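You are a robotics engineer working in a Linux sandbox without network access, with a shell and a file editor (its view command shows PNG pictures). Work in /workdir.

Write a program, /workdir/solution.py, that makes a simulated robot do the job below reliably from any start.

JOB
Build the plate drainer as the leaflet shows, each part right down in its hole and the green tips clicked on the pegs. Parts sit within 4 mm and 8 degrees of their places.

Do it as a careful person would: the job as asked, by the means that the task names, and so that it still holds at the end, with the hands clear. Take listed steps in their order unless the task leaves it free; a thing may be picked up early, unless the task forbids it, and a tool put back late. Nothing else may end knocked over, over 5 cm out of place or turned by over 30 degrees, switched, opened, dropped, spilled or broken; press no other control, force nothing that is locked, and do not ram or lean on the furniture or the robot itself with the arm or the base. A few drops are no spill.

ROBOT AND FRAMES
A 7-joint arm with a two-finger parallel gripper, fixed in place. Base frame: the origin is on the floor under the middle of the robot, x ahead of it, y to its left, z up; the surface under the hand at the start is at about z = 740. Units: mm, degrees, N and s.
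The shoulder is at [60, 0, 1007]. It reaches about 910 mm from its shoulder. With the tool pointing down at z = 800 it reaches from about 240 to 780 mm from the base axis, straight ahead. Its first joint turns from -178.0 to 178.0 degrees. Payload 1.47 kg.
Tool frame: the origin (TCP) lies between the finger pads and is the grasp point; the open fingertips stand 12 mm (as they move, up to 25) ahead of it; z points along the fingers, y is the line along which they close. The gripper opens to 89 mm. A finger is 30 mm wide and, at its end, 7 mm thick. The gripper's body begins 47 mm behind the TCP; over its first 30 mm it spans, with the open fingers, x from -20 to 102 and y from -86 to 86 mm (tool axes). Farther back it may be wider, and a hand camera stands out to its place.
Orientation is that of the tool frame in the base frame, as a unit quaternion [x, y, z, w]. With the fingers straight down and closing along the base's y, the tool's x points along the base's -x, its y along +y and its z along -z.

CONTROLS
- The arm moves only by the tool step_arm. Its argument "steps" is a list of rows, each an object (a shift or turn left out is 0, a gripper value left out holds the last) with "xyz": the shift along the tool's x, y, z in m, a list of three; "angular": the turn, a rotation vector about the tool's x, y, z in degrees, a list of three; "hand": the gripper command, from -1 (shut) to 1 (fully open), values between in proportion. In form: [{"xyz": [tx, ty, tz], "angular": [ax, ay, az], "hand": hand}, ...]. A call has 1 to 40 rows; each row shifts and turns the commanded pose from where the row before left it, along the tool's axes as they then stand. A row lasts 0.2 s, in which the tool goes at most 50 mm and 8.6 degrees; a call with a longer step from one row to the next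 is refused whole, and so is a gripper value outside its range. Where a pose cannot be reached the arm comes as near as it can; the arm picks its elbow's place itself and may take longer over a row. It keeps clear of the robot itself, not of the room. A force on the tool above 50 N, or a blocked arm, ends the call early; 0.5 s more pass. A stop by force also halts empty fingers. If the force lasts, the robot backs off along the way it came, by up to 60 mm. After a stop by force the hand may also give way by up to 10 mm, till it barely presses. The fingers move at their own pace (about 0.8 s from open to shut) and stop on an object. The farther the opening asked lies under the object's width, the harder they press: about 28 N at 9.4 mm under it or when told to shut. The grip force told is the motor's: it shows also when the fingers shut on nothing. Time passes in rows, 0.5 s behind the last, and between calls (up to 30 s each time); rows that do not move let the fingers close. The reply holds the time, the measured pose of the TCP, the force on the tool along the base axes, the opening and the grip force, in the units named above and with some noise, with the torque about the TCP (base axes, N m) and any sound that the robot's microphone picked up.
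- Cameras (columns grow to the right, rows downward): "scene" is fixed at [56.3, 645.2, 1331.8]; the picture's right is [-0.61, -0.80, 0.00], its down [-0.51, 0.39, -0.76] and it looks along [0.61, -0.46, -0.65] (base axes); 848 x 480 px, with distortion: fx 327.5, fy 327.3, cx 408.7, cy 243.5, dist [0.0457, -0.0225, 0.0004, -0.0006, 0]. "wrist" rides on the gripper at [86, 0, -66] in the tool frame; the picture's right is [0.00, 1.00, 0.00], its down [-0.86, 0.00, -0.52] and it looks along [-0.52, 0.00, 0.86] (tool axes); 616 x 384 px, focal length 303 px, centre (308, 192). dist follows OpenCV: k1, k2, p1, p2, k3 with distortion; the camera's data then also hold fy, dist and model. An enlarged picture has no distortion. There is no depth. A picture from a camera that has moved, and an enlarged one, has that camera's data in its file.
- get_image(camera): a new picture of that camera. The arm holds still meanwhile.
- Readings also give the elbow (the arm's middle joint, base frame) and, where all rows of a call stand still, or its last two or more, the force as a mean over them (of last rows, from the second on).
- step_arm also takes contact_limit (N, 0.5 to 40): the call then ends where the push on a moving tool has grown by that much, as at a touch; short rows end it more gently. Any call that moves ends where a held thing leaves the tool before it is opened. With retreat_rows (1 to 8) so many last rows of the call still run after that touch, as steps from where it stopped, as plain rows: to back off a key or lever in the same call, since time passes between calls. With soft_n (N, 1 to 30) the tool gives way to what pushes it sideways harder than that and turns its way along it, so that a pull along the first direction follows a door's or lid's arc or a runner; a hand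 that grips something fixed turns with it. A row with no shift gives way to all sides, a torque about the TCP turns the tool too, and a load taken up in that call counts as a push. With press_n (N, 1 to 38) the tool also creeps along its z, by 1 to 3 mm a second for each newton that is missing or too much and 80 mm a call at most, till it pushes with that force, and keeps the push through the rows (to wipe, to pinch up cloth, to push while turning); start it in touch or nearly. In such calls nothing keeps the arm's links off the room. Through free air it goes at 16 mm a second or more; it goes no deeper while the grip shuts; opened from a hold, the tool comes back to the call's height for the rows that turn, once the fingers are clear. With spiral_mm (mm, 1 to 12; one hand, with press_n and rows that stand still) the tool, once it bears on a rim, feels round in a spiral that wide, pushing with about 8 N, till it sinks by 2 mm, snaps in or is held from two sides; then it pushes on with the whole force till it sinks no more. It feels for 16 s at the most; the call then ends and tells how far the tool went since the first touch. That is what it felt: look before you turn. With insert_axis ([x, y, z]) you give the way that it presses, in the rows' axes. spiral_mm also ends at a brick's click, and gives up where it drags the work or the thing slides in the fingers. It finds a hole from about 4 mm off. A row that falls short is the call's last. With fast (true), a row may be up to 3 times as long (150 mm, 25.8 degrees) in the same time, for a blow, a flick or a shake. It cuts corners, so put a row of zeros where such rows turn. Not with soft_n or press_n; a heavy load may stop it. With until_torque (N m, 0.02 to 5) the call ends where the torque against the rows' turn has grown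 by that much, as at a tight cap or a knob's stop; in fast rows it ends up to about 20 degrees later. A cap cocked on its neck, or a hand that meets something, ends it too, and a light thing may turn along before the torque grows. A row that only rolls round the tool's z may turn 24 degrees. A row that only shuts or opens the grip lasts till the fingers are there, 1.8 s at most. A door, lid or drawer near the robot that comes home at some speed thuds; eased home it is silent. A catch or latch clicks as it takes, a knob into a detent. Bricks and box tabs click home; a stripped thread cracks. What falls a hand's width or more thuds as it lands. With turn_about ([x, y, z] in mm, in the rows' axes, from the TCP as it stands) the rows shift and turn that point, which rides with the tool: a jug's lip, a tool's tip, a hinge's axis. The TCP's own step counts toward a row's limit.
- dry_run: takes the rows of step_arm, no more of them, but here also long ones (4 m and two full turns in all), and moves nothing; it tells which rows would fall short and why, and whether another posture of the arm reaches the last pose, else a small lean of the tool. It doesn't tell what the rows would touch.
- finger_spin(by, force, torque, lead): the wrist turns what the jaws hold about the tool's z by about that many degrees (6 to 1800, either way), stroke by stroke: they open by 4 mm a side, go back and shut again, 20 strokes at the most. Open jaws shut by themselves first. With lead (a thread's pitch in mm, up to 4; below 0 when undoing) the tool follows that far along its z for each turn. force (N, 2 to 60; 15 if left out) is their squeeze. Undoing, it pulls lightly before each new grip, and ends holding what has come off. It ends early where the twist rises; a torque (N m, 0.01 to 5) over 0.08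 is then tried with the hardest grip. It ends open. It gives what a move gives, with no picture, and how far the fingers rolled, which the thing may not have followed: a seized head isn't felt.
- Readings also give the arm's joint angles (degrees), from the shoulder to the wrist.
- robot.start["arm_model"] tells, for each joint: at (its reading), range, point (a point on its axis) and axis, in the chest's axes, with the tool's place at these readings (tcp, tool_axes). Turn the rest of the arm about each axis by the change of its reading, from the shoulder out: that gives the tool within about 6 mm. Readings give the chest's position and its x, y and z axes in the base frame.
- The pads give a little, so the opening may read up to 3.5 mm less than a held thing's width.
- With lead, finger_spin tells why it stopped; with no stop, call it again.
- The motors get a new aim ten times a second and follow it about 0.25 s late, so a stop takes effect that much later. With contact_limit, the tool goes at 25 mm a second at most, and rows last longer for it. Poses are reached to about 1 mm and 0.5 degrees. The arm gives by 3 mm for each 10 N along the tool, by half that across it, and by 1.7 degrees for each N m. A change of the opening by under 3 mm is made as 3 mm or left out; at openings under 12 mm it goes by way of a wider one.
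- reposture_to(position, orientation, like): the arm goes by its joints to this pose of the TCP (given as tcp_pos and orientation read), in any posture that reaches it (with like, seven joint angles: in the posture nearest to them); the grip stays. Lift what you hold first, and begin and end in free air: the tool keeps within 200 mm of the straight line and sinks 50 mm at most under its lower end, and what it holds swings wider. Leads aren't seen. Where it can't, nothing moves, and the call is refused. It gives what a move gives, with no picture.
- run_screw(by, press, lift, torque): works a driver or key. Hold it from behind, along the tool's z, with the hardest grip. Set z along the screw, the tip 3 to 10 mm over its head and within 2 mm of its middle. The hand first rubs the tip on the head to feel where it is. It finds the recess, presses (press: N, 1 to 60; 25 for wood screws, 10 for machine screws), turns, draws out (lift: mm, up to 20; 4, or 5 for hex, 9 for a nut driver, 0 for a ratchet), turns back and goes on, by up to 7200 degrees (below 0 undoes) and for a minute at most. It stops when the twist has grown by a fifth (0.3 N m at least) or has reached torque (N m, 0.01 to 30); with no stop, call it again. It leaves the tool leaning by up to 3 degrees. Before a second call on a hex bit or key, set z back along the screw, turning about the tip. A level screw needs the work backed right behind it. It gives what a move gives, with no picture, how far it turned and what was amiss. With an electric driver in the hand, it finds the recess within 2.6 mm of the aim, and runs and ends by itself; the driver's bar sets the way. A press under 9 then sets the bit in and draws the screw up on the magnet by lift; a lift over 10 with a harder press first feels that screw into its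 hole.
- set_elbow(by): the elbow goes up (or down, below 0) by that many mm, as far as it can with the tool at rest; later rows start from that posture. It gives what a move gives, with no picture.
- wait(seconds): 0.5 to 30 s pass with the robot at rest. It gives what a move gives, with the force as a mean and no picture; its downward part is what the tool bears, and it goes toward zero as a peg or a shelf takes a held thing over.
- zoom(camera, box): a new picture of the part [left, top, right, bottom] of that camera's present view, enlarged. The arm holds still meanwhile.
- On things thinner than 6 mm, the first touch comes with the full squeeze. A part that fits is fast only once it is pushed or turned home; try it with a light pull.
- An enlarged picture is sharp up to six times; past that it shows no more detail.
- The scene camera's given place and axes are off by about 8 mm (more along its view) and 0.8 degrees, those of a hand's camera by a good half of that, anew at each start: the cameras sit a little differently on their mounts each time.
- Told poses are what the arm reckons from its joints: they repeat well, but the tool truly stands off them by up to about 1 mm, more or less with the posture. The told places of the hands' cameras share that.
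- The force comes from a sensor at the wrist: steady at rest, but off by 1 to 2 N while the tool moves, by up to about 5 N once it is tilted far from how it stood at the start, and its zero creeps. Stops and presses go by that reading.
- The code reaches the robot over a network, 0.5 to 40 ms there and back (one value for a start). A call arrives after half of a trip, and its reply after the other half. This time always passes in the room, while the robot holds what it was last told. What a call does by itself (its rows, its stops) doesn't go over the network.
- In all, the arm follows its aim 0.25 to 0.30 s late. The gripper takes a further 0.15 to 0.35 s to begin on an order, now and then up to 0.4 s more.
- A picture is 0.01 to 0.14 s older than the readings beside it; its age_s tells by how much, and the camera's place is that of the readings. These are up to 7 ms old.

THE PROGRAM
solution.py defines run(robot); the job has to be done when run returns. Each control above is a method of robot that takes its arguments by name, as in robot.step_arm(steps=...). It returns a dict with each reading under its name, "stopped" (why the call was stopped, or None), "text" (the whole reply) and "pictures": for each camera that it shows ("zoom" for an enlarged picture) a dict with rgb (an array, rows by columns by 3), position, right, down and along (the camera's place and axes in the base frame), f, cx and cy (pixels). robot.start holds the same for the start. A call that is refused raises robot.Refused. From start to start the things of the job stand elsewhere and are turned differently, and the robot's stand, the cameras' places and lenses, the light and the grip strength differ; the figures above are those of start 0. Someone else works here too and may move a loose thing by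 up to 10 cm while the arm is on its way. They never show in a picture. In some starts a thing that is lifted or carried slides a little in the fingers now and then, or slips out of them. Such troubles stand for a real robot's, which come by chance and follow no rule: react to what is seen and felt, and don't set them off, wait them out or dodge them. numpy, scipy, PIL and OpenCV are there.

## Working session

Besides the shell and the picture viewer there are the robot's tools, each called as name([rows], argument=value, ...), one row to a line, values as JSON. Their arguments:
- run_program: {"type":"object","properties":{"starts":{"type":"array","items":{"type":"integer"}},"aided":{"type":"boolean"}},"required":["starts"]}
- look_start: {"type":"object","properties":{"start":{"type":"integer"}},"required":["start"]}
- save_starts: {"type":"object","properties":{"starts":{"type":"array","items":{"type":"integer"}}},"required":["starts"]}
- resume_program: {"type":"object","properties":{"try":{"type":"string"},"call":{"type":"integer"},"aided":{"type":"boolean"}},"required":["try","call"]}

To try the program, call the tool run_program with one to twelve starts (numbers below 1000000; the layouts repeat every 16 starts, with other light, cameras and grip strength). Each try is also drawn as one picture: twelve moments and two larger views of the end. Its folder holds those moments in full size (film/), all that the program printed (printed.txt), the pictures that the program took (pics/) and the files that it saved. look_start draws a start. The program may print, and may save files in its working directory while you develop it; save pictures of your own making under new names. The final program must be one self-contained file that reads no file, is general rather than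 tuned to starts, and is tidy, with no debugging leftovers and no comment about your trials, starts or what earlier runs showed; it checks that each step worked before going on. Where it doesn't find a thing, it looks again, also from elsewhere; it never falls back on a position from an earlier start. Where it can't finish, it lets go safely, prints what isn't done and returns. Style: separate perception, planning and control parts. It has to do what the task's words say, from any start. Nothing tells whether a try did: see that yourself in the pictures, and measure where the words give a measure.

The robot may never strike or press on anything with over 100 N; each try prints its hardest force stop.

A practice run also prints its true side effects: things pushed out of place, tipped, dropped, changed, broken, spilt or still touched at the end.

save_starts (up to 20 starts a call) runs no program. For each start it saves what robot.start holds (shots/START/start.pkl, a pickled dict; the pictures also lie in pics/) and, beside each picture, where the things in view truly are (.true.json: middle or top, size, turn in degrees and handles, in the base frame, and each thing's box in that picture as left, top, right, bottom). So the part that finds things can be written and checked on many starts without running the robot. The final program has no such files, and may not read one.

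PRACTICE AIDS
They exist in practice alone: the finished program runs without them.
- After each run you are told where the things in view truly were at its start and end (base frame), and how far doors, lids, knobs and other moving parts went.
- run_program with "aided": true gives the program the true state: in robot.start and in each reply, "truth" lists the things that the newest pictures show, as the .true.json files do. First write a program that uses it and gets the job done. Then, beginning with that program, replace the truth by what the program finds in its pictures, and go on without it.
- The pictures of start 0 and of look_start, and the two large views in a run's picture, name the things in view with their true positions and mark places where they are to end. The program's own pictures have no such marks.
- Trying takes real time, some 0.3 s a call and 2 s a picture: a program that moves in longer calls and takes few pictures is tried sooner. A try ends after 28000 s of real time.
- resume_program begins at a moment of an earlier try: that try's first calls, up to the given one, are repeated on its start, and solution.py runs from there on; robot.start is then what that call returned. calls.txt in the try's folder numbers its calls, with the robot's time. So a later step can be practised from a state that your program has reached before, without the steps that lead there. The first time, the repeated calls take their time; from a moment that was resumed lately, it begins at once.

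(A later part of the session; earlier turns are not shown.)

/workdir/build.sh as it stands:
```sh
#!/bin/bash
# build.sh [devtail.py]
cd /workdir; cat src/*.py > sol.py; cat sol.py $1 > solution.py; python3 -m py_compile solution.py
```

```bash
cd /workdir && cat src/50_control*
```

```text
# =============================================================================
# Control
# =============================================================================

GIVE = 0.7  # mm that the arm yields to each newton, pressing down


class Arm:
    """Moves the tool and the fingers, and keeps track of the commanded pose."""

    def __init__(self, robot):
        self.robot, self.reply = robot, robot.start
        self.aim, self.snaps, self.unloaded = self.pose, 0, 0.0

    @property
    def pose(self):
        pose = shift(self.reply["tcp_pos"])
        pose[:3, :3] = Rotation.from_quat(self.reply["orientation"]).as_matrix()
        return pose

    @property
    def opening(self):
        return self.reply["width"]

    def step(self, rows, **options):
        self.reply = self.robot.step_arm(steps=rows, **options)
        self.snaps += "snap" in (self.reply.get("heard") or "")
        return not self.reply["stopped"]

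    def is_at(self, goal):
        miss = inverse(goal) @ self.pose
        return length(origin(miss)) < 4 and length(turn_of(miss)) < 2

    def follow(self, poses, **options):
        """Goes through the poses; False if something stopped the arm."""
        moves = inverse(np.concatenate([self.aim[None], poses[:-1]])) @ poses
        rows = [{"xyz": (origin(move) / 1000).tolist(), "angular": turn_of(move).tolist()} for move in moves]
        for first in range(0, len(rows), 40):
            if not self.step(rows[first:first + 40], **options):
                self.aim = self.pose
                return False
        # The commanded pose isn't told; lean the reckoning of it toward the readings.
        miss = inverse(poses[-1]) @ self.pose
        share = 0.3 if length(origin(miss)) < 1.5 else 1.0
        self.aim = poses[-1] @ shift(share * origin(miss)) @ turn(share * turn_of(miss))
        return True

    def move(self, goal, step=45.0, **options):
        return self.follow(straight(self.aim, goal, step), **options)

    def reposture(self, goal, joints):
        """Takes the posture nearest to these joint angles, if the arm can."""
        try:
            self.reply = self.robot.reposture_to(position=origin(goal).tolist(), like=joints.tolist(),
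                                                 orientation=Rotation.from_matrix(goal[:3, :3]).as_quat().tolist())
        except self.robot.Refused:
            self.reply = self.robot.set_elbow(by=200)
        self.aim = self.pose

    def tare(self):
        self.unloaded = self.reply["wrist_force"][2]

    def bearing_down(self, force):
        """The options for rows in which the tool pushes down with the force."""
        return {"press_n": float(np.clip(force + self.unloaded, 1, 38)),
                "insert_axis": (self.aim[:3, :3].T @ -Z).tolist()}

    def press(self, force, way):
        """Creeps down till the tool pushes with the force or has gone at least that way."""
        level = self.pose[2, 3]
        for _ in range(4):
            free = self.step([{}] * int(np.clip(5 + way / 2.5, 6, 40)), **self.bearing_down(force))
            push = self.reply["wrist_force"][2] - self.unloaded
            if not free or push > 0.75 * force or level - self.pose[2, 3] > way:
                break
        self.aim = shift((self.pose[2, 3] - GIVE * max(0.0, push) - self.aim[2, 3]) * Z) @ self.aim

    def ease(self):
        """Takes most of the push off, and with it the bend that it has put into the arm."""
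        self.press(2.6, 5.0)

    def grip(self, opening):
        self.step([{"hand": float(np.clip(2 * opening / WIDEST - 1, -1, 1))}])
        return self.opening


class Lost(Trouble):
    """A part isn't where it was thought to be."""

    def __init__(self, part):
        super().__init__(f"the {part.kind.name} was lost")
        self.part = part


class UpsideDown(Trouble):
    """The peg or the pot that is to take a part stands on its head."""


class Mover:
    """Moves the hand through the room, with or without a part in it."""

    def __init__(self, robot):
        self.arm = Arm(robot)
        self.kinematics = Kinematics(robot.start)
        self.room = Room(self.kinematics, TABLE_GUESS)
        self.held = self.grasp = self.in_tool = None

    @property
    def held_pose(self):
        return self.arm.pose @ self.in_tool

    def check_hold(self):
        if self.held and self.arm.reply["stopped"]:
            self.arm.grip(0.0)
        if self.held and self.arm.opening < 0.7 * self.grasp.width:
            part, self.held = self.held, None
            part.pose = self.held_pose
            raise Lost(part)

    def carry(self, goal, step=45.0, **options):
        """A short straight move with a part in the fingers."""
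        self.arm.move(goal, step, **options)
        self.check_hold()

    def follow_route(self, goal):
        arm = self.arm
        twist, wrist = self.kinematics.twist(arm.aim), -arm.reply["joint angles"][6]
        legs = self.room.route(arm.aim, wrist + wrap(twist - wrist), goal, arm.opening, self.held, self.in_tool)
        for leg in legs or ():
            arm.follow(leg)
            self.check_hold()
            if not arm.is_at(leg[-1]):
                return False
        return legs is not None

    def straighten(self, allowed):
        """The upper arm winds round as the arm works. Past the allowed angle it is unwound, high over the table."""
        kinematics = self.kinematics
        if abs(self.arm.reply["joint angles"][2]) > allowed:
            above = shift(kinematics.shoulder) @ turn(Z, kinematics.bearing(self.arm.aim)) @ shift((430, 0, 80)) @ DOWN
            if not self.follow_route(above):
                self.arm.move(shift((above[2, 3] - self.arm.aim[2, 3]) * Z) @ self.arm.aim)
            self.arm.reposture(above, kinematics.solve(above[None])[0][0])
            self.check_hold()

    def try_travel(self, goal):
        """Goes to the goal round all that is in the way; False if the arm finds no way."""
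        if self.held is None:
            self.straighten(75)
        if self.follow_route(goal):
            return True
        self.straighten(0)
        return self.follow_route(goal)

    def travel(self, goal):
        if not self.try_travel(goal):
            raise Trouble("the hand finds no way to its goal")


class Camera:
    """The camera on the hand."""

    def __init__(self, robot, arm):
        self.robot, self.arm = robot, arm
        self.error, self.white = np.eye(4), np.ones(3, np.float32)
        self.whole = View(robot.start["pictures"]["wrist"], self, arm.opening)

    def look(self):
        return View(self.robot.get_image(camera="wrist")["pictures"]["wrist"], self, self.arm.opening)

    def look_at(self, points, margin):
        """An enlarged picture that holds the points and margin mm round them."""
        local = place(inverse(self.arm.pose @ CAMERA_IN_TOOL @ self.error), points)
        pixels, rim = self.whole.pixels(local), margin * self.whole.focal / np.maximum(local[:, 2:], 30)
        size = np.array(self.whole.rgb.shape[1::-1], float)
        low, high = np.clip((pixels - rim).min(0), 0, size), np.clip((pixels + rim).max(0), 0, size)
        share = max(((high - low) / size).max(), 1 / 6)
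        if share > 0.9:
            return self.look()
        corner = np.clip((low + high - size * share) / 2, 0, size * (1 - share))
        reply = self.robot.zoom(camera="wrist", box=[round(v) for v in (*corner, *(corner + size * share))])
        return View(reply["pictures"]["zoom"], self, self.arm.opening)
```

View /workdir/runs/050_start202/film.png

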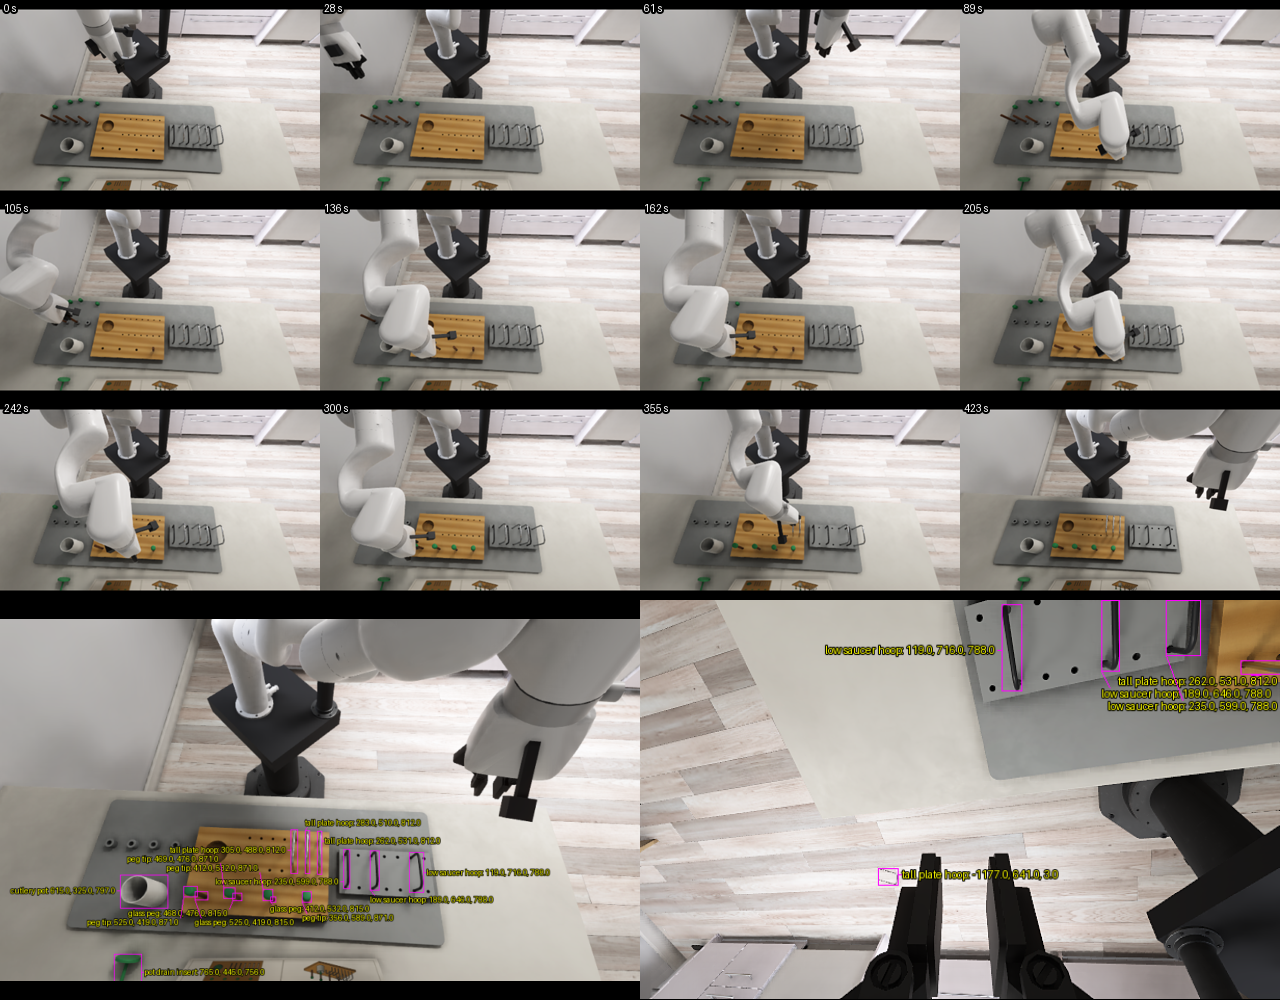

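```bash
cd /workdir && cat src/70_build*
```

```text
class Builder(Surveyor):
    """Fetches the parts and puts them in their seats."""

    def __init__(self, robot):
        super().__init__(robot)
        self.to_do, self.tried_picks = leaflet_steps(), []

    def mouth_of(self, seat):
        """The frame of a seat's mouth, upright."""
        host = seat.host.part.pose if seat.host else self.room.board
        return shift(place(host, seat.mouth)) @ turn(Z, heading(self.room.board[:3, 0]))

    def home_of(self, seat):
        return self.mouth_of(seat) @ shift(-seat.depth * Z)

    # ---- taking and leaving

    def choose(self, seat):
        """A loose part for the seat, and how to take it: a stray, as it may be in the way; else the nearest,
        unless another is much easier."""
        if self.missing(seat.kind):
            self.hunt(seat.kind, origin(self.arm.aim))
        loose = [part for part in self.room.parts if part.kind is seat.kind and part.seat is None]
        loose.sort(key=lambda part: (not part.stray, not part.upright, length(part.middle - origin(self.room.board))))
        best = None, Plan()
        for part in loose:
            if not (part.upright or part.seen_closely or self.inspect(part) > GOOD_FIT):
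                raise Lost(part)
            plan = Planner(self.room, part, self.tried_picks).plan(self.home_of(seat), seat.depth + LOOK_GAP)
            best = (part, plan) if plan.cost < best[1].cost else best
            if plan.cost < (LAST_RESORT if part.stray else EASY):
                break
        if not loose:
            raise Trouble(f"no {seat.kind.name} could be found")
        if best[0] is None:
            if loose[0].stray and not loose[0].in_holder:
                self.draw_nearer(loose[0])
            raise Lost(loose[0])
        return best

    def draw_nearer(self, part):
        """Draws a part that can't be gripped where it lies toward the arm, under the fingertips."""
        arm, drag = self.arm, Planner(self.room, part).drag()
        if drag is None:
            return
        tool, way = drag
        arm.grip(0.0)
        if self.try_travel(shift(LOOK_GAP * Z) @ tool):
            arm.tare()
            arm.move(shift(5 * Z) @ tool, contact_limit=TOUCH)
            arm.press(DRAG, 16.0)
            arm.move(shift(way) @ arm.aim, 5.0, **arm.bearing_down(DRAG))
            arm.move(shift(40 * Z) @ arm.aim, 10.0)
            part.pose = shift(way) @ part.pose

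    def close_in(self, tool, part, grasp):
        """Brings the open fingers round a part; False if they meet something on the way."""
        arm = self.arm
        if not arm.move(tool @ shift(-40 * Z), contact_limit=TOUCH):
            return False
        arm.tare()
        if grasp.width > 12 or part.upright:
            return arm.move(tool, 10.0, contact_limit=TOUCH)
        # A thin part that lies is only gripped well with the fingertips right down on its support, or well past it.
        if not arm.move(shift(3 * Z) @ tool, 10.0, contact_limit=TOUCH):
            return False
        arm.press(2.0, 7.0)
        return True

    def take(self, part, plan):
        """Grips a part; False if the hand can't get there, or a last look shows that it has no room."""
        arm, grasp = self.arm, plan.grasp
        in_part = inverse(part.pose) @ plan.tool
        self.straighten(40)
        arm.grip(grasp.opening)
        self.tried_picks.append(plan.tool)
        if not self.try_travel(plan.tool @ shift(-STAND_OFF * Z)):
            return False
        self.confirm(part)
        tool = part.pose @ in_part
        way_in = shift(2 * Z) @ tool @ shift(np.outer((0, -20, -40), Z))
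        if self.room.hand_clearance(way_in, grasp.opening, part).min() < 0:
            return False
        if not (self.close_in(tool, part, grasp) and -4 < arm.grip(0.0) - grasp.width < 3.2):
            arm.grip(grasp.opening)
            arm.move(tool @ shift(-STAND_OFF * Z))
            raise Lost(part)
        # The fingers draw the part to their middle; across them it stays where it was.
        self.in_tool = shift(origin(inverse(arm.pose) @ tool) * (1, 0, 1)) @ inverse(in_part)
        self.held, self.grasp = part, grasp
        return True

    def lift_out(self):
        tool = self.arm.aim
        self.carry(shift(self.room.way_out(tool, self.grasp.width, self.held, self.in_tool)) @ tool, 10.0)

    def let_go(self):
        arm = self.arm
        self.held.pose, self.held.seen_closely, self.held = self.held_pose, False, None
        arm.grip(self.grasp.opening)
        arm.move(arm.aim @ shift(-STAND_OFF * Z), 20.0)

    def best_spin(self, pose, lift):
        """The turn of the held part about its own axis that suits that pose best, or None if none does."""
        grasp = Grasp(inverse(self.in_tool), self.grasp.width, self.grasp.opening)
        plan = Planner(self.room, self.held).hold(pose, grasp, lift, least=-3.0)
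        return inverse(pose) @ plan.tool @ self.in_tool if np.isfinite(plan.cost) else None

    def note_touch(self, depth):
        """The held part rests on something, and so not that deep in it, as was thought."""
        self.in_tool = inverse(self.arm.pose) @ shift(depth * Z) @ self.held_pose

    def put_down(self, pose):
        spin = self.best_spin(pose, 40.0)
        pose = pose if spin is None else pose @ spin
        self.travel(shift(LOOK_GAP * Z) @ pose @ inverse(self.in_tool))
        self.arm.tare()
        self.look_in_hand([self.camera.look_at(self.held_points(), 10.0)])
        self.carry(shift(6 * Z) @ pose @ inverse(self.in_tool), contact_limit=TOUCH)
        self.arm.press(2.5, 20.0)
        self.check_hold()
        if self.held.kind.round:
            self.note_touch(pose[2, 3] - self.held_pose[2, 3])
        self.let_go()

    def set_aside(self):
        """Lowers the held part on a free spot as it hangs, and returns it."""
        part = self.held
        for pose in Planner(self.room, part).asides(self.held_pose):
            if self.best_spin(pose, 40.0) is not None:
                self.put_down(pose)
                return part
        raise Trouble(f"there is no room to put the {part.kind.name} down")

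    # ---- seating

    def held_points(self):
        return place(self.held_pose, self.held.kind.balls[:, :3])

    def look_in_hand(self, views, doubt=1.0):
        """Finds how the held part lies in the fingers."""
        tool, pose = self.arm.pose, self.held_pose
        rod, across = pose[:3, :3] @ self.grasp.rod, tool[:3, 1]
        pads = pose_from([rod, across, np.cross(rod, across)], place(pose, self.grasp.point))
        squeeze = max(0.0, 1 - (self.arm.opening + 0.5) / self.grasp.width) if self.held.kind is TIP else 0.0
        fit = fit_in_hand(self.held.kind, views, pose, pads, doubt, squeeze)
        if fit.quality < GOOD_FIT + 0.05:
            fit = fit_in_hand(self.held.kind, views + [self.camera.look()], pose, pads, doubt, squeeze)
        self.in_tool = inverse(tool) @ fit.pose
        return fit

    def fit_seated(self, seat, views, rise):
        """Fits the part in a seat, which may stand proud by up to rise."""
        home = self.home_of(seat)
        pivot = shift(origin(seat.host.part.pose) - origin(home)) @ home if seat.host else home
        return fit_in_seat(seat.kind, views, home, pivot, None if seat.kind is TIP else self.mouth_of(seat)[2, 3], rise)

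    def fit_bearer(self, seat, views):
        """Fits what a seat is on: the board or another part."""
        if seat.host:
            return self.fit_seated(seat.host, views, PROUD if len(views) > 1 else 0)
        return refine(BOARD, views, self.room.board, (2, 2, 0.7, 0.01, 0.01, 0.1), self.mouth_of(seat))

    def look_at_mouth(self, seat, views):
        fit = self.fit_bearer(seat, views)
        if fit.quality < CLEAR_FIT and self.track_board([self.camera.look()]):
            fit = self.fit_bearer(seat, views)
        if fit.quality < POOR_FIT:
            return self.mouth_of(seat)
        if seat.host:
            seat.host.part.pose = fit.pose
        return shift(place(fit.pose, seat.mouth)) @ turn(Z, heading(fit.pose[:3, 0]))

    def look_from_beside(self, tool, seat):
        """Where the camera would look at a part's mouth too flatly to tell its distance: a picture of it
        from a little to one side."""
        mouth = origin(self.mouth_of(seat))
        if seat.host and angle_between(origin(tool @ CAMERA_IN_TOOL) - mouth, Z) > 55:
            for beside in shift(15 * Z) @ tool @ shift(np.outer((40, -40), Y)):
                if self.room.clearance(beside[None], self.grasp.width, self.held, self.in_tool)[0] > 8:
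                    if self.try_travel(beside):
                        return [self.camera.look_at(mouth[None], 35.0)]
        return []

    def line_up(self, seat, mouth, doubt):
        """Holds the part over the mouth and looks at both, anew if the part has slid far in the fingers.
        Returns the mouth's frame and the part's turn in it."""
        kind = self.held.kind
        for _ in range(3):
            spin = self.best_spin(self.home_of(seat), seat.depth + LOOK_GAP)
            if spin is None:
                raise Lost(self.set_aside())
            tool = mouth @ shift(LOOK_GAP * Z) @ spin @ inverse(self.in_tool)
            side_views = self.look_from_beside(tool, seat)
            if not self.try_travel(tool):
                raise Lost(self.set_aside())
            expected = self.held_pose
            ends = np.vstack([place(mouth, kind.feet), place(expected, kind.feet)])
            views = [self.camera.look_at(np.vstack([ends, self.held_points()]), 14.0)]
            if kind is PEG:
                views.append(self.camera.look_at(ends, 14.0))
            self.look_in_hand(views, doubt)
            slid = inverse(expected) @ self.held_pose
            if length(origin(slid)) < 8 and length(turn_of(slid)) < 4:
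                break
        return self.look_at_mouth(seat, views + side_views), spin

    def sunk(self, mouth):
        """How far the held part is in the mouth."""
        return -place(inverse(mouth) @ self.held_pose, self.held.kind.feet)[:, 2].min()

    def push_home(self, seat, mouth, snaps):
        """Pushes a part that has entered its seat; tells whether it is felt, or a tip heard, to be right down."""
        arm = self.arm

        def is_home():
            return arm.snaps > snaps if seat.kind is TIP else self.sunk(mouth) > seat.depth - PROUD

        if seat.depth - self.sunk(mouth) > 40:
            arm.move(shift((self.sunk(mouth) - seat.depth + 5) * Z) @ arm.aim, 10.0, contact_limit=TOUCH)
        for force in CLICK_PUSHES if seat.kind is TIP else PUSHES:
            arm.press(force, seat.depth - self.sunk(mouth) + 3)
            if is_home():
                break
        arm.ease()
        return is_home()

    def check_peg(self, seat, mouth):
        """A light push takes a tip right down only if its peg is gone, or was put in the wrong way up after a fall."""
        peg, beyond = seat.host.part, self.sunk(mouth) - seat.depth
        if beyond > 8 or (peg.stray and beyond > -PROUD):
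            self.carry(shift((self.sunk(mouth) + LOOK_GAP) * Z) @ self.arm.pose, 10.0)
            self.set_aside()
            raise Lost(peg) if beyond > 8 else UpsideDown(f"{seat.host.name} stands on its head")

    def check_pot(self, seat):
        """Looks from above whether the pot is open for its insert."""
        views = self.look_from_round(origin(self.mouth_of(seat)), 250, 1, 45, Z)
        fit = self.fit_seated(seat.host, views, 0) if views else None
        if fit and fit.quality > POOR_FIT and is_reversed(POT, views, fit.pose):
            raise UpsideDown("the pot stands on its head")

    def look_from_high(self, seat):
        """A part that has been picked up lying may have swung in the fingers: finds out, well above its seat."""
        spin = self.best_spin(self.home_of(seat), seat.depth + LOOK_GAP)
        if spin is not None and self.try_travel(self.mouth_of(seat) @ shift(100 * Z) @ spin @ inverse(self.in_tool)):
            self.look_in_hand([self.camera.look_at(self.held_points(), 25.0)])

    def insert(self, seat):
        """Brings the held part over its seat and feels its way in; tells whether it was felt to be right down."""
        arm, mouth, doubt, snaps = self.arm, self.mouth_of(seat), 1.0, self.arm.snaps
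        # How deep a part has to be to be pushed on, and to be left there. A tip that has caught on its peg
        # would draw the peg out if it were lifted again.
        caught, entered = (1.8, 0.0) if seat.kind is TIP else (3.5, 0.55 * seat.depth)
        for asides in PECKS:
            mouth, spin = self.line_up(seat, mouth, doubt)
            arm.tare()
            for aside in asides:
                for height in (10, 5, 2.5):
                    self.carry(mouth @ shift((*aside, height)) @ spin @ inverse(self.in_tool))
                arm.press(FIRM_FEEL if seat.kind is TIP else FEEL, 8.0)
                self.check_hold()
                if seat.kind is TIP and arm.snaps == snaps:
                    self.check_peg(seat, mouth)
                if self.sunk(mouth) > caught or arm.snaps > snaps:
                    home = self.push_home(seat, mouth, snaps)
                    if arm.snaps > snaps or entered < self.sunk(mouth) < seat.depth + 8:
                        return home
                if seat.host is None and self.sunk(mouth) < entered:
                    self.note_touch(self.sunk(mouth))
                    doubt = 0.3
                self.carry(shift((10 + max(0.0, self.sunk(mouth))) * Z) @ arm.pose)
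        raise Lost(self.set_aside())

    def click_with_fingertips(self, seat):
        """Pushes on a tip that the grip alone did not click; tells whether it is down now."""
        arm, snaps, part = self.arm, self.arm.snaps, seat.part
        on_top = Grasp(shift((TIP.height + 12) * Z) @ DOWN @ shift(-fingertip(0.0) * Z), 0.0, 0.0)
        arm.grip(0.0)
        self.travel(Planner(self.room, part).hold(self.home_of(seat) @ shift(8 * Z), on_top).tool)
        arm.tare()
        arm.press(FEEL, 30.0)
        for force in FINGERTIP_PUSHES:
            arm.press(force, 5.0)
            top = place(arm.pose, fingertip(0.0) * Z)[2] - place(self.home_of(seat), TIP.height * Z)[2]
            if arm.snaps > snaps or top < 0:
                break
        arm.ease()
        arm.move(shift(STAND_OFF * Z) @ arm.aim, 20.0)
        return arm.snaps > snaps or abs(top) < PROUD

    def rise_in_seat(self, seat, views, felt_home):
        """How far the pictures show a part to stand proud of its seat; inf if they don't show it there.
        If it was felt to be down, it has the benefit of the doubt."""
        down, free = (self.fit_seated(seat, views, rise) for rise in (0, 20))
        fit = down if down.quality + 0.03 * felt_home > free.quality else free
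        if fit.quality < FAIR_FIT:
            return np.inf
        seat.part.pose = fit.pose
        return fit.pose[2, 3] - self.home_of(seat)[2, 3]

    def check_seat(self, seat, felt_home):
        """Looks whether a part is down in its seat, or a tip on its peg: from here, and if in doubt from
        two more sides."""
        part = seat.part
        allowed = seat.depth + 3 if part.kind is TIP else PROUD * (1 + felt_home)
        rise = self.rise_in_seat(seat, [self.camera.look_at(part.balls()[:, :3], 15.0)], felt_home)
        if rise > allowed:
            views = self.look_from_round(part.middle, 200 + part.kind.size, 2, part.kind.size + 15)
            rise = self.rise_in_seat(seat, views, felt_home)
        if rise == np.inf:
            raise Lost(part)
        return rise <= allowed

    def stand_upright(self, seat):
        """A tall hoop has play in its holes, and may tip to one side as it is let go. Sets it on its feet
        again, each time a little more to the other side; tells whether it is still down in its holes."""
        part, home, aside = seat.part, self.home_of(seat), 0.0
        for _ in range(10):
            lean = turn_of(inverse(home) @ part.pose)[0]
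            if abs(lean) < SLIGHT_LEAN:
                break
            part.pose = shift((home[2, 3] - part.pose[2, 3]) * Z) @ part.pose
            plan = Planner(self.room, part).carry(part.pose, home)
            with suppress(Lost):
                if plan.grasp:
                    self.take(part, plan)
            if not self.held:
                break
            aside += np.copysign(0.3, lean)
            self.carry(home @ shift((0, aside, 0.5)) @ inverse(self.in_tool), 3.0)
            self.arm.press(PUSHES[0], 3.0)
            self.arm.ease()
            self.let_go()
            if not self.check_seat(seat, True):
                return False
        return True

    def try_seat(self, seat):
        """One go at a seat; tells whether it is filled now."""
        if seat.kind is INSERT:
            self.check_pot(seat)
        part, plan = self.choose(seat)
        if not self.take(part, plan):
            return False
        self.lift_out()
        if plan.stopover is not None:
            self.put_down(plan.stopover)
            return False
        try:
            if not part.upright:
                self.look_from_high(seat)
            felt_home = self.insert(seat)
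            self.let_go()
        except Lost:
            # If it has slipped out right over its seat, it may have dropped in.
            if length((part.middle - origin(self.home_of(seat)))[:2]) > 8:
                raise
            felt_home = False
            self.arm.move(self.arm.aim @ shift(-STAND_OFF * Z), 20.0)
        part.seat, seat.part = seat, part
        if seat.kind is not TIP:
            return self.check_seat(seat, felt_home) and (seat.kind is not TALL_HOOP or self.stand_upright(seat))
        for _ in range(3):
            self.check_seat(seat, felt_home)
            if felt_home or self.click_with_fingertips(seat):
                return True
        raise Trouble(f"{seat.name} does not click")

    def turn_over(self, seat):
        """Takes a part out and puts it in the other way up."""
        part, seat.part = seat.part, None
        part.pose, part.seat, part.seen_closely = part.pose @ part.kind.inverted, None, True
        self.fill(seat)

    def fill(self, seat):
        self.tried_picks = []
        for _ in range(14):
            lost = None
            try:
                if self.try_seat(seat):
                    return
            except Lost as trouble:
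                lost = trouble.part
            except UpsideDown:
                self.turn_over(seat.host)
            if seat.part:
                seat.part.seat, seat.part = None, None
            if lost:
                self.relocate(lost)
                if lost.seat:
                    self.fill(lost.seat)
        raise Trouble(f"{seat.name} could not be put in")

    def build(self):
        self.survey()
        while self.to_do:
            self.fill(self.to_do[0])
            del self.to_do[0]

    def withdraw(self):
        """Sets down what is still held, if need be right where the hand is, and lifts the hand clear."""
        if self.held:
            with suppress(Trouble):
                self.set_aside()
        if self.held:
            self.arm.move(shift((self.room.table_level - self.arm.aim[2, 3]) * Z) @ self.arm.aim, contact_limit=TOUCH)
            self.let_go()
        self.arm.move(shift(100 * Z) @ self.arm.aim)


def run(robot):
    builder = Builder(robot)
    try:
        builder.build()
        print("The plate drainer is built.")
    except Exception as trouble:  # whatever has gone wrong, the hand is to let go and withdraw
        print(f"Stopped: {trouble}. Not done: {', '.join(seat.name for seat in builder.to_do)}.")
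    builder.withdraw()
```

```bash
cd /workdir && ls runs/050_start202/pics | tail -30; sed -n 170,232p runs/050_start202/calls.txt | awk '{printf "%s:%s:%s  ", $1,$2,$4}'
```

```text
181_zoom.json
181_zoom.png
192_zoom.json
192_zoom.png
195_zoom.json
195_zoom.png
202_zoom.json
202_zoom.png
213_zoom.json
213_zoom.png
216_zoom.json
216_zoom.png
225_zoom.json
225_zoom.png
234_zoom.json
234_zoom.png
238_zoom.json
238_zoom.png
246_zoom.json
246_zoom.png
256_zoom.json
256_zoom.png
259_zoom.json
259_zoom.png
268_zoom.json
268_zoom.png
277_zoom.json
277_zoom.png
280_zoom.json
280_zoom.png
170:289.3:step_arm  171:289.3:zoom  172:290.3:step_arm  173:291.0:step_arm  174:291.8:step_arm  175:293.9:step_arm  176:296.1:step_arm  177:298.0:step_arm  178:299.9:step_arm  179:301.1:step_arm  180:302.4:step_arm  181:302.4:zoom  182:304.1:step_arm  183:307.9:step_arm  184:307.9:zoom  185:310.1:step_arm  186:312.3:step_arm  187:313.6:step_arm  188:314.7:step_arm  189:316.2:step_arm  190:318.2:step_arm  191:319.8:step_arm  192:319.8:zoom  193:320.7:step_arm  194:321.5:step_arm  195:322.3:step_arm  196:324.5:step_arm  197:327.0:step_arm  198:328.9:step_arm  199:330.1:step_arm  200:331.6:step_arm  201:331.6:zoom  202:332.8:step_arm  203:335.0:step_arm  204:335.0:zoom  205:337.3:step_arm  206:340.2:step_arm  207:341.8:step_arm  208:343.3:step_arm  209:345.9:step_arm  210:348.2:step_arm  211:350.1:step_arm  212:350.1:zoom  213:351.1:step_arm  214:351.9:step_arm  215:352.6:step_arm  216:354.8:step_arm  217:357.1:step_arm  218:359.0:step_arm  219:360.2:step_arm  220:362.3:step_arm  221:362.3:zoom  222:363.6:step_arm  223:365.6:step_arm  224:365.6:zoom  225:367.6:step_arm  226:369.8:step_arm  227:371.1:step_arm  228:372.3:step_arm  229:374.5:step_arm  230:376.3:step_arm  231:377.6:step_arm  232:377.6:zoom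  
```

```bash
cd /workdir && cat mkdev.py; cat dev_tail.py | head -220; cat runs/050_start202/pics/280_zoom.json
```

```text
"""mkdev.py [resume=run:seat[:lost]] [drops=all|hoop,peg..] [seed=N] [upto=seatname] [extra=file] -> solution.py for practice"""
import sys,base64,os,pickle
o=dict(a.split('=') for a in sys.argv[1:])
os.system('./build.sh dev_tail.py')
s='\nOPT=%r\n'%o
if 'resume' in o:
    run,seat,*lost=o['resume'].split(':')
    b=open(f'runs/{run}/state_{seat}.pkl','rb').read(); print('call',pickle.loads(b)['call'])
    s+='import base64\nST=pickle.loads(base64.b64decode(%r))\n'%base64.b64encode(b)+'''
_init2=Builder.__init__
def _rinit(s,robot):
    st=dict(ST['start']); st.update(robot.set_elbow(by=0.1) if 'tcp_pos' not in robot.start else robot.start); st['pictures']=robot.get_image(camera='wrist')['pictures']; st['arm_model']=ST['start']['arm_model']; robot.start=st
    _init2(s,robot); R=s.room; KN={k.name:k for k in KIT}
    R.board,R.table_level=ST['board'],ST['level']; R.parts=[Part(KN[n],p) for n,p,_ in ST['parts']]
    R.supports=[Slab(*x) for x in ST['supports']]; R.supports[1]=BoardSlab(R.board); R.fixtures=[Slab(*x) for x in ST['fixtures']]
    old=[f for f in R.fixtures if abs(f.high[0]-57)<.1]
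    if old:
        R.fixtures=[f for f in R.fixtures if f not in old]; ps=np.array([f.pose for f in old]); R.supports.append(Slab(shift((*origin(ps).mean(0)[:2],R.table_level+10))@turn(Z,heading(ps[:,:3,0].mean(0))),(*-RACK_HALF,0),(*RACK_HALF,16)))
    s.camera.error,s.camera.white=ST['error'],ST['white']
    for p,(n,_,name) in zip(R.parts,ST['parts']):
        if name: p.seat=[x for x in s.to_do if x.name==name][0]; p.seat.part=p
    s.survey=lambda:None
    lost=OPT['resume'].split(':')[2:]
    if lost:
        def survey():
            DEV['seat']='lost'; kind=[x for x in s.to_do if x.part is None][0].kind
            p=min([p for p in R.parts if p.kind is kind and p.seat is None],key=lambda p:length((p.middle-origin(s.arm.pose))[:2]) if lost[0]=='near' else length(p.middle-origin(R.board)))
            p.pose=shift((origin(s.arm.pose)-p.middle)*(1,1,0))@p.pose; s.relocate(p)
        s.survey=survey
Builder.__init__=_rinit
'''
s+='''
_fill=Builder.fill
def _fill2(s,seat):
    if DEV.get('done') or seat.part or seat.kind in DEV.setdefault('skip',[]) or (seat.host and not seat.host.part): return
    if OPT.get('keep'):
        try: _fill(s,seat)
        except Trouble as e:
            print('FAILED',seat.name,e); DEV['skip'].append(seat.kind); DEV['done']=len(DEV['skip'])>=int(OPT['keep']); s.withdraw()
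    else: _fill(s,seat)
    if seat.name.replace(' ','')==OPT.get('upto'): DEV['done']=True
Builder.fill=_fill2
'''
if 'drops' in o:
    s+='''
_way=Room.way_out; _follow=Arm.follow; _legs=Room.route
def _way2(s,*a):
    rng=DEV.setdefault('rng',np.random.default_rng(int(OPT.get('seed',0))+int(abs(s.board[0,3])*1000))); name=DEV['seat']
    if name not in DEV.setdefault('dropped',[]) and (OPT['drops']=='all' or any(name.replace(' ','').startswith(k) for k in OPT['drops'].split(','))):
        DEV['dropped'].append(name)
        if rng.random()<float(OPT.get('p',1)): DEV['arm']='early' if rng.random()<float(OPT.get('early',.65)) else 'any'
    return _way(s,*a)
def _legs2(s,*a):
    legs=_legs(s,*a)
    how=DEV.pop('arm',None) if legs else None
    if how: DEV['left']=int(DEV['rng'].integers(0,min(sum(map(len,legs)),5 if how=='early' else 99)))
    return legs
def _follow2(s,poses,**k):
    if 'left' not in DEV: return _follow(s,poses,**k)
    n=DEV.pop('left')
    if n>=len(poses): DEV['left']=n-len(poses); return _follow(s,poses,**k)
    step=s.step; B=DEV['B']
    def st(rows,**k):
        rows[max(0,n-2)]['hand']=min(1,2*(B.grasp.width+8)/WIDEST-1); return step(rows,**k)
    s.step=st; _follow(s,poses[:n+1],**k); del s.step
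    s.step([{}]*3); print('DROP',DEV['seat'],_inb(origin(s.pose)).round()); s.grip(0.0); return False
Room.way_out=_way2; Room.route=_legs2; Arm.follow=_follow2
'''
if 'extra' in o: s+=open(o['extra']).read()
open('solution.py','a').write(s)


import pickle,time,traceback
from PIL import Image
np.set_printoptions(precision=2,suppress=True,linewidth=170)
DEV=dict(seat='survey',n=0,depth=0,B=None,trace=[],save=True)
class Rec:
    def __init__(s,robot): s.r=robot; s.start=robot.start; s.Refused=robot.Refused; s.n=0
    def __getattr__(s,n):
        def f(**k):
            r=getattr(s.r,n)(**k); s.n+=1; DEV['call']=s.n
            if r.get('truth') is not None and r.get('pictures'):
                T=r['truth']; T=T.get('things',T) if isinstance(T,dict) else T; DEV['truths']=DEV.get('truths',[])[-2:]+[T]
            if 'tcp_pos' in r:
                extra=[l for l in r['text'].split('\n') if l.split(':')[0] not in('stops so far','t','tcp_pos','orientation','wrist_force','mean force','torque','width','gripper_force','joint angles','elbow','chest position','chest axes',"joints allow a turn about the tool's z of")]
                DEV['trace'].append((s.n,DEV['seat'],k,{a:b for a,b in r.items() if a not in('pictures','truth')}))
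                if extra or r['stopped']: print('   #%d'%s.n,r['t'],extra,r['tcp_pos'],r['wrist_force'],r['width'])
            return r
        return f
def _draw(view,items):
    im=cv2.resize(view.rgb.astype(np.uint8),None,fx=2,fy=2,interpolation=cv2.INTER_CUBIC)
    for kind,pose,col in items:
        _,px,n,w=view.expect(kind.outline,pose)
        for p in px[w>0]: cv2.circle(im,(int(round(2*p[0]+.5)),int(round(2*p[1]+.5))),1,col,-1)
    return im
def _save(tag,views,items):
    DEV['n']+=1
    for i,v in enumerate(views):
        Image.fromarray(_draw(v,items)).save('o%03d_%s_%s%d.jpg'%(DEV['n'],DEV['seat'].replace(' ',''),tag,i),quality=85)
    B=DEV['B']
    pickle.dump(dict(views=[(v.rgb.astype(np.uint8),v.told,v.focal,v.centre,v.opening) for v in views],items=[(k.name,p) for k,p,c in items],tool=B.arm.pose,error=B.camera.error,white=B.camera.white,board=B.room.board,prior=DEV.get('prior'),truths=DEV.get('truths')),open('o%03d_%s_%s.pkl'%(DEV['n'],DEV['seat'].replace(' ',''),tag),'wb'))
def _wrap(cls,name,before=None,after=None):
    f=getattr(cls,name)
    def g(s,*a,**k):
        st=before(s,*a,**k) if before else None
        try: r=f(s,*a,**k)
        except Trouble as e:
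            print('   !',name,repr(e)); raise
        if after: after(s,r,st,*a,**k)
        return r
    setattr(cls,name,g)
NAMES={'cutlery pot':'pot','pot drain insert':'insert','peg tip':'tip','glass peg':'peg','tall plate hoop':'tall hoop','low saucer hoop':'low hoop'}
def _true(kind,pose):
    c=[x for T in DEV.get('truths',[])[-1:] for x in T if NAMES.get(x['name'])==kind.name]
    if not c: return ''
    m=place(pose,kind.middle); x=min(c,key=lambda x:length(x['centre']-m))
    return 'ERR %s tilt %d/%d'%((m-x['centre']).round().astype(int),angle_between(axis_z(pose),Z),x['tilt'])
def _inb(p): return place(inverse(DEV['B'].room.board),p)
_refine=refine
def refine(kind,views,*a,**k):
    f=_refine(kind,views,*a,**k); DEV['last']=(f,views); return f
def _seat(s,seat): DEV['seat']=seat.name; print('==',seat.name,'t',s.arm.reply['t'],'#',DEV.get('call'))
_wrap(Builder,'fill',_seat)
def _surveyed(s,r,st):
    print('board',origin(s.room.board),round(heading(s.room.board[:3,0]),2),'cam',origin(s.camera.error),turn_of(s.camera.error),{k.name:s.missing(k) for k in KIT if s.missing(k)})
    print([(p.kind.name[:3],*_inb(p.middle).round().astype(int).tolist(),round(angle_between(axis_z(p.pose),Z))) for p in s.room.parts if not p.in_holder])
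_wrap(Builder,'survey',None,_surveyed)
_wrap(Planner,'plan',lambda s,*a:time.process_time(),lambda s,r,st,*a:print('  plan %.1f lean %.0f twist %.0f grasp %d stop %s cpu %.1f'%(r.cost,angle_between(axis_z(r.tool),-Z),s.room.kinematics.twist(r.tool),s.part.kind.grasps.index(r.grasp),None if r.stopover is None else _inb(place(r.stopover,s.part.kind.middle)).round(),time.process_time()-st) if r.grasp else '  no plan'))
_confirm=Builder.confirm
def _conf(s,part):
    p0=part.pose
    try: return _confirm(s,part)
    finally:
        f,views=DEV['last']; DEV['prior']=p0; _save('pick',views,[(f.kind,f.pose,(255,0,0))])
        print('  confirm q %.2f moved'%f.quality,place(f.pose,f.kind.middle)-place(p0,f.kind.middle),'tilt %.1f'%angle_between(axis_z(f.pose),Z))
Builder.confirm=_conf
def _inhand(s,r,st,views,*a):
    d=s.in_tool@inverse(st); DEV['hand']=r; DEV['prior']=s.arm.pose@st
    if r.quality<.7 or length(origin(s.in_tool)-origin(st))>8: _save('hand',views[:1],[(r.kind,r.pose,(255,0,0))])
    print('  inhand q %.2f foot'%r.quality,origin(s.in_tool)-origin(st),'rot',turn_of(d),'w',s.arm.opening)
_wrap(Builder,'look_in_hand',lambda s,*a:s.in_tool,_inhand)
def _mouth(s,r,st,seat,views):
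    f=DEV['bearer']; DEV['mouth']=r; h=DEV['hand']
    print('  mouth q %.2f'%f.quality,origin(r)-origin(st),'tilt %.1f'%angle_between(axis_z(f.pose),Z))
    _save('seat',views,[(h.kind,h.pose,(255,0,0)),(f.kind,f.pose,(0,0,255))])
_wrap(Builder,'look_at_mouth',lambda s,seat,v:s.mouth_of(seat),_mouth)
_wrap(Builder,'fit_bearer',lambda s,*a:DEV.update(quiet=1),lambda s,r,*a:DEV.update(bearer=r,quiet=0))
def _pressed(s,r,st,force,*a,**k):
    B=DEV['B']
    if force>1.6 and B.held and 'mouth' in DEV:
        feet=lambda T:place(inverse(DEV['mouth'])@T@B.in_tool,B.held.kind.feet)
        f0,f1=feet(st[0]),feet(s.pose); ref=np.abs(B.held.kind.feet)*np.sign(f0)*(1,0,0)
        print('  press %g #%d from'%(force,DEV['call']),(f0-ref).round(1).tolist(),'to',(f1-ref).round(1).tolist(),'F',s.reply['wrist_force'],'dt %.1f'%(s.reply['t']-st[1]))
_wrap(Arm,'press',lambda s,*a,**k:(s.pose,s.reply['t']),_pressed)
_wrap(Builder,'relocate',lambda s,p:print('  relocate',p.kind.name,_inb(p.middle).round()),lambda s,r,st,p:print('  ->',s.room.parts[-1].kind.name,_inb(s.room.parts[-1].middle).round(),round(angle_between(axis_z(s.room.parts[-1].pose),Z)),'missing',s.missing(p.kind),_true(s.room.parts[-1].kind,s.room.parts[-1].pose)))
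_wrap(Builder,'take',None,lambda s,r,st,*a:r or print('  take: no room'))
_wrap(Builder,'try_travel',None,lambda s,r,st,g:r or print('  NOWAY',_inb(origin(g)).round())); _wrap(Builder,'track_board',lambda s,v:s.room.board,lambda s,r,st,v:r and print('  BOARD moved',origin(inverse(st)@s.room.board),turn_of(inverse(st)@s.room.board)[2])); _wrap(Builder,'check_hold'); _wrap(Arm,'reposture',lambda s,*a:s.reply['joint angles'],lambda s,r,st,*a:print('  reposture',st[:3],'->',s.reply['joint angles'][:3]))
_wrap(Builder,'follow_route',None,lambda s,r,st,g:r or print('  SHORT',origin(inverse(g)@s.arm.pose).round(),turn_of(inverse(g)@s.arm.pose).round(),s.arm.reply['joint angles']))
_wrap(Builder,'click_with_fingertips',None,lambda s,r,st,*a:print('  fingertips',r))
_fis=fit_in_seat
def fit_in_seat(kind,views,home,*a):
    f=_fis(kind,views,home,*a)
    if DEV.get('quiet'): return f
    DEV['prior']=home; a[-1] and _save('check',views,[(kind,f.pose,(255,0,0))])
    print('  check q %.2f off'%f.quality,place(inverse(home)@f.pose,kind.middle)-kind.middle,'tilt %.1f'%angle_between(axis_z(f.pose),Z)); return f
_wrap(Builder,'hunt',lambda s,k,n:print('  hunt',k.name,_inb(n).round()))
def _fl(fits): return [(round(float(f.quality),2),*_inb(place(f.pose,f.kind.middle)).round().astype(int).tolist(),round(angle_between(axis_z(f.pose),Z)),'' if DEV['B'].is_new(f,0) else 'X') for f in fits[:3]]
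_wrap(Builder,'look_from_round',None,lambda s,r,*a,**k:DEV.update(views=r))
_fw=fit_wires
def fit_wires(kind,views,*a,**k):
    f=_fw(kind,views,*a,**k); DEV['last']=(f[0],views); return f
def _askew(s,r,st,kind,views,centre,radius):
    out=[]
    for f in r:
        if all(length(place(f.pose,kind.middle)-place(o.pose,kind.middle))>15 for o in out): out.append(f)
    print('    strays',len(views),_fl(out)); DEV['prior']=(centre,radius,[(p.kind.name,p.pose) for p in s.room.parts],kind.name)
    _save('hunt',views,[(f.kind,f.pose,(255,0,0)) for f in [f for f in r if s.is_new(f,0.45)][:1]])
_wrap(Builder,'spot_strays',None,_askew)
def _insp(s,r,st,p,*a):
    DEV['prior']=(st,0,[(q.kind.name,q.pose) for q in s.room.parts if q is not p],p.kind.name)
    print('  inspect %.2f'%r,_inb(p.middle).round(),axis_z(inverse(s.room.board)@p.pose),_true(p.kind,p.pose)); _save('inspect',DEV['views'],[(p.kind,p.pose,(255,0,0))])
_wrap(Builder,'inspect',lambda s,p,*a:p.pose,_insp)
_init=Builder.__init__
def _binit(s,robot): _init(s,robot); DEV['B']=s
Builder.__init__=_binit
_run=run
def _dump(s,seat):
    R=s.room
    pickle.dump(dict(board=R.board,level=R.table_level,parts=[(p.kind.name,p.pose,p.seat and p.seat.name) for p in R.parts],supports=[(x.pose,x.low,x.high) for x in R.supports],fixtures=[(x.pose,x.low,x.high) for x in R.fixtures],error=s.camera.error,white=s.camera.white,call=DEV.get('call'),start={k:v for k,v in s.start.items() if k!='pictures'}),open('state_%s.pkl'%seat.name.replace(' ',''),'wb'))
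_wrap(Builder,'fill',_dump)
def run(robot):
    t=time.process_time()
    import sys,io
    out=sys.stdout; sys.stdout=buf=io.StringIO()
    try: _run(Rec(robot))
    except Exception: print(traceback.format_exc()[-1500:])
    sys.stdout=out; open('log.txt','w').write(buf.getvalue())
    L=buf.getvalue().split('\n'); print(*[l[:130] for l in L if not l.startswith(('  ','==','board','[','DROP'))][-4:],DEV['seat'],{w:sum(w in l for l in L) for w in('relocate','SHORT','no room','fingertips','press 4 ','press 7 ','check q','snap','DROP','FAILED','left the','NOWAY','BOARD') if any(w in l for l in L)})
    print('cpu %.0f'%(time.process_time()-t),'calls',DEV.get('call'))
    pickle.dump(DEV['trace'],open('trace.pkl','wb'))
_wrap(Planner,'drag',None,lambda s,r,st:print('  drag',None if r is None else (_inb(place(r[0],(-15,0,25))).round(),angle_between(axis_z(r[0]),-Z).round(),(r[1]@s.room.board[:3,:3]).round())))
{"position": [189.6, 768.4, 1000.5], "right": [0.6655, -0.6685, -0.3321], "down": [-0.4831, -0.7249, 0.491], "along": [-0.5689, -0.1663, -0.8055], "f": 581.8, "cx": 273.4, "cy": 243.8, "age_s": 0.022}
```

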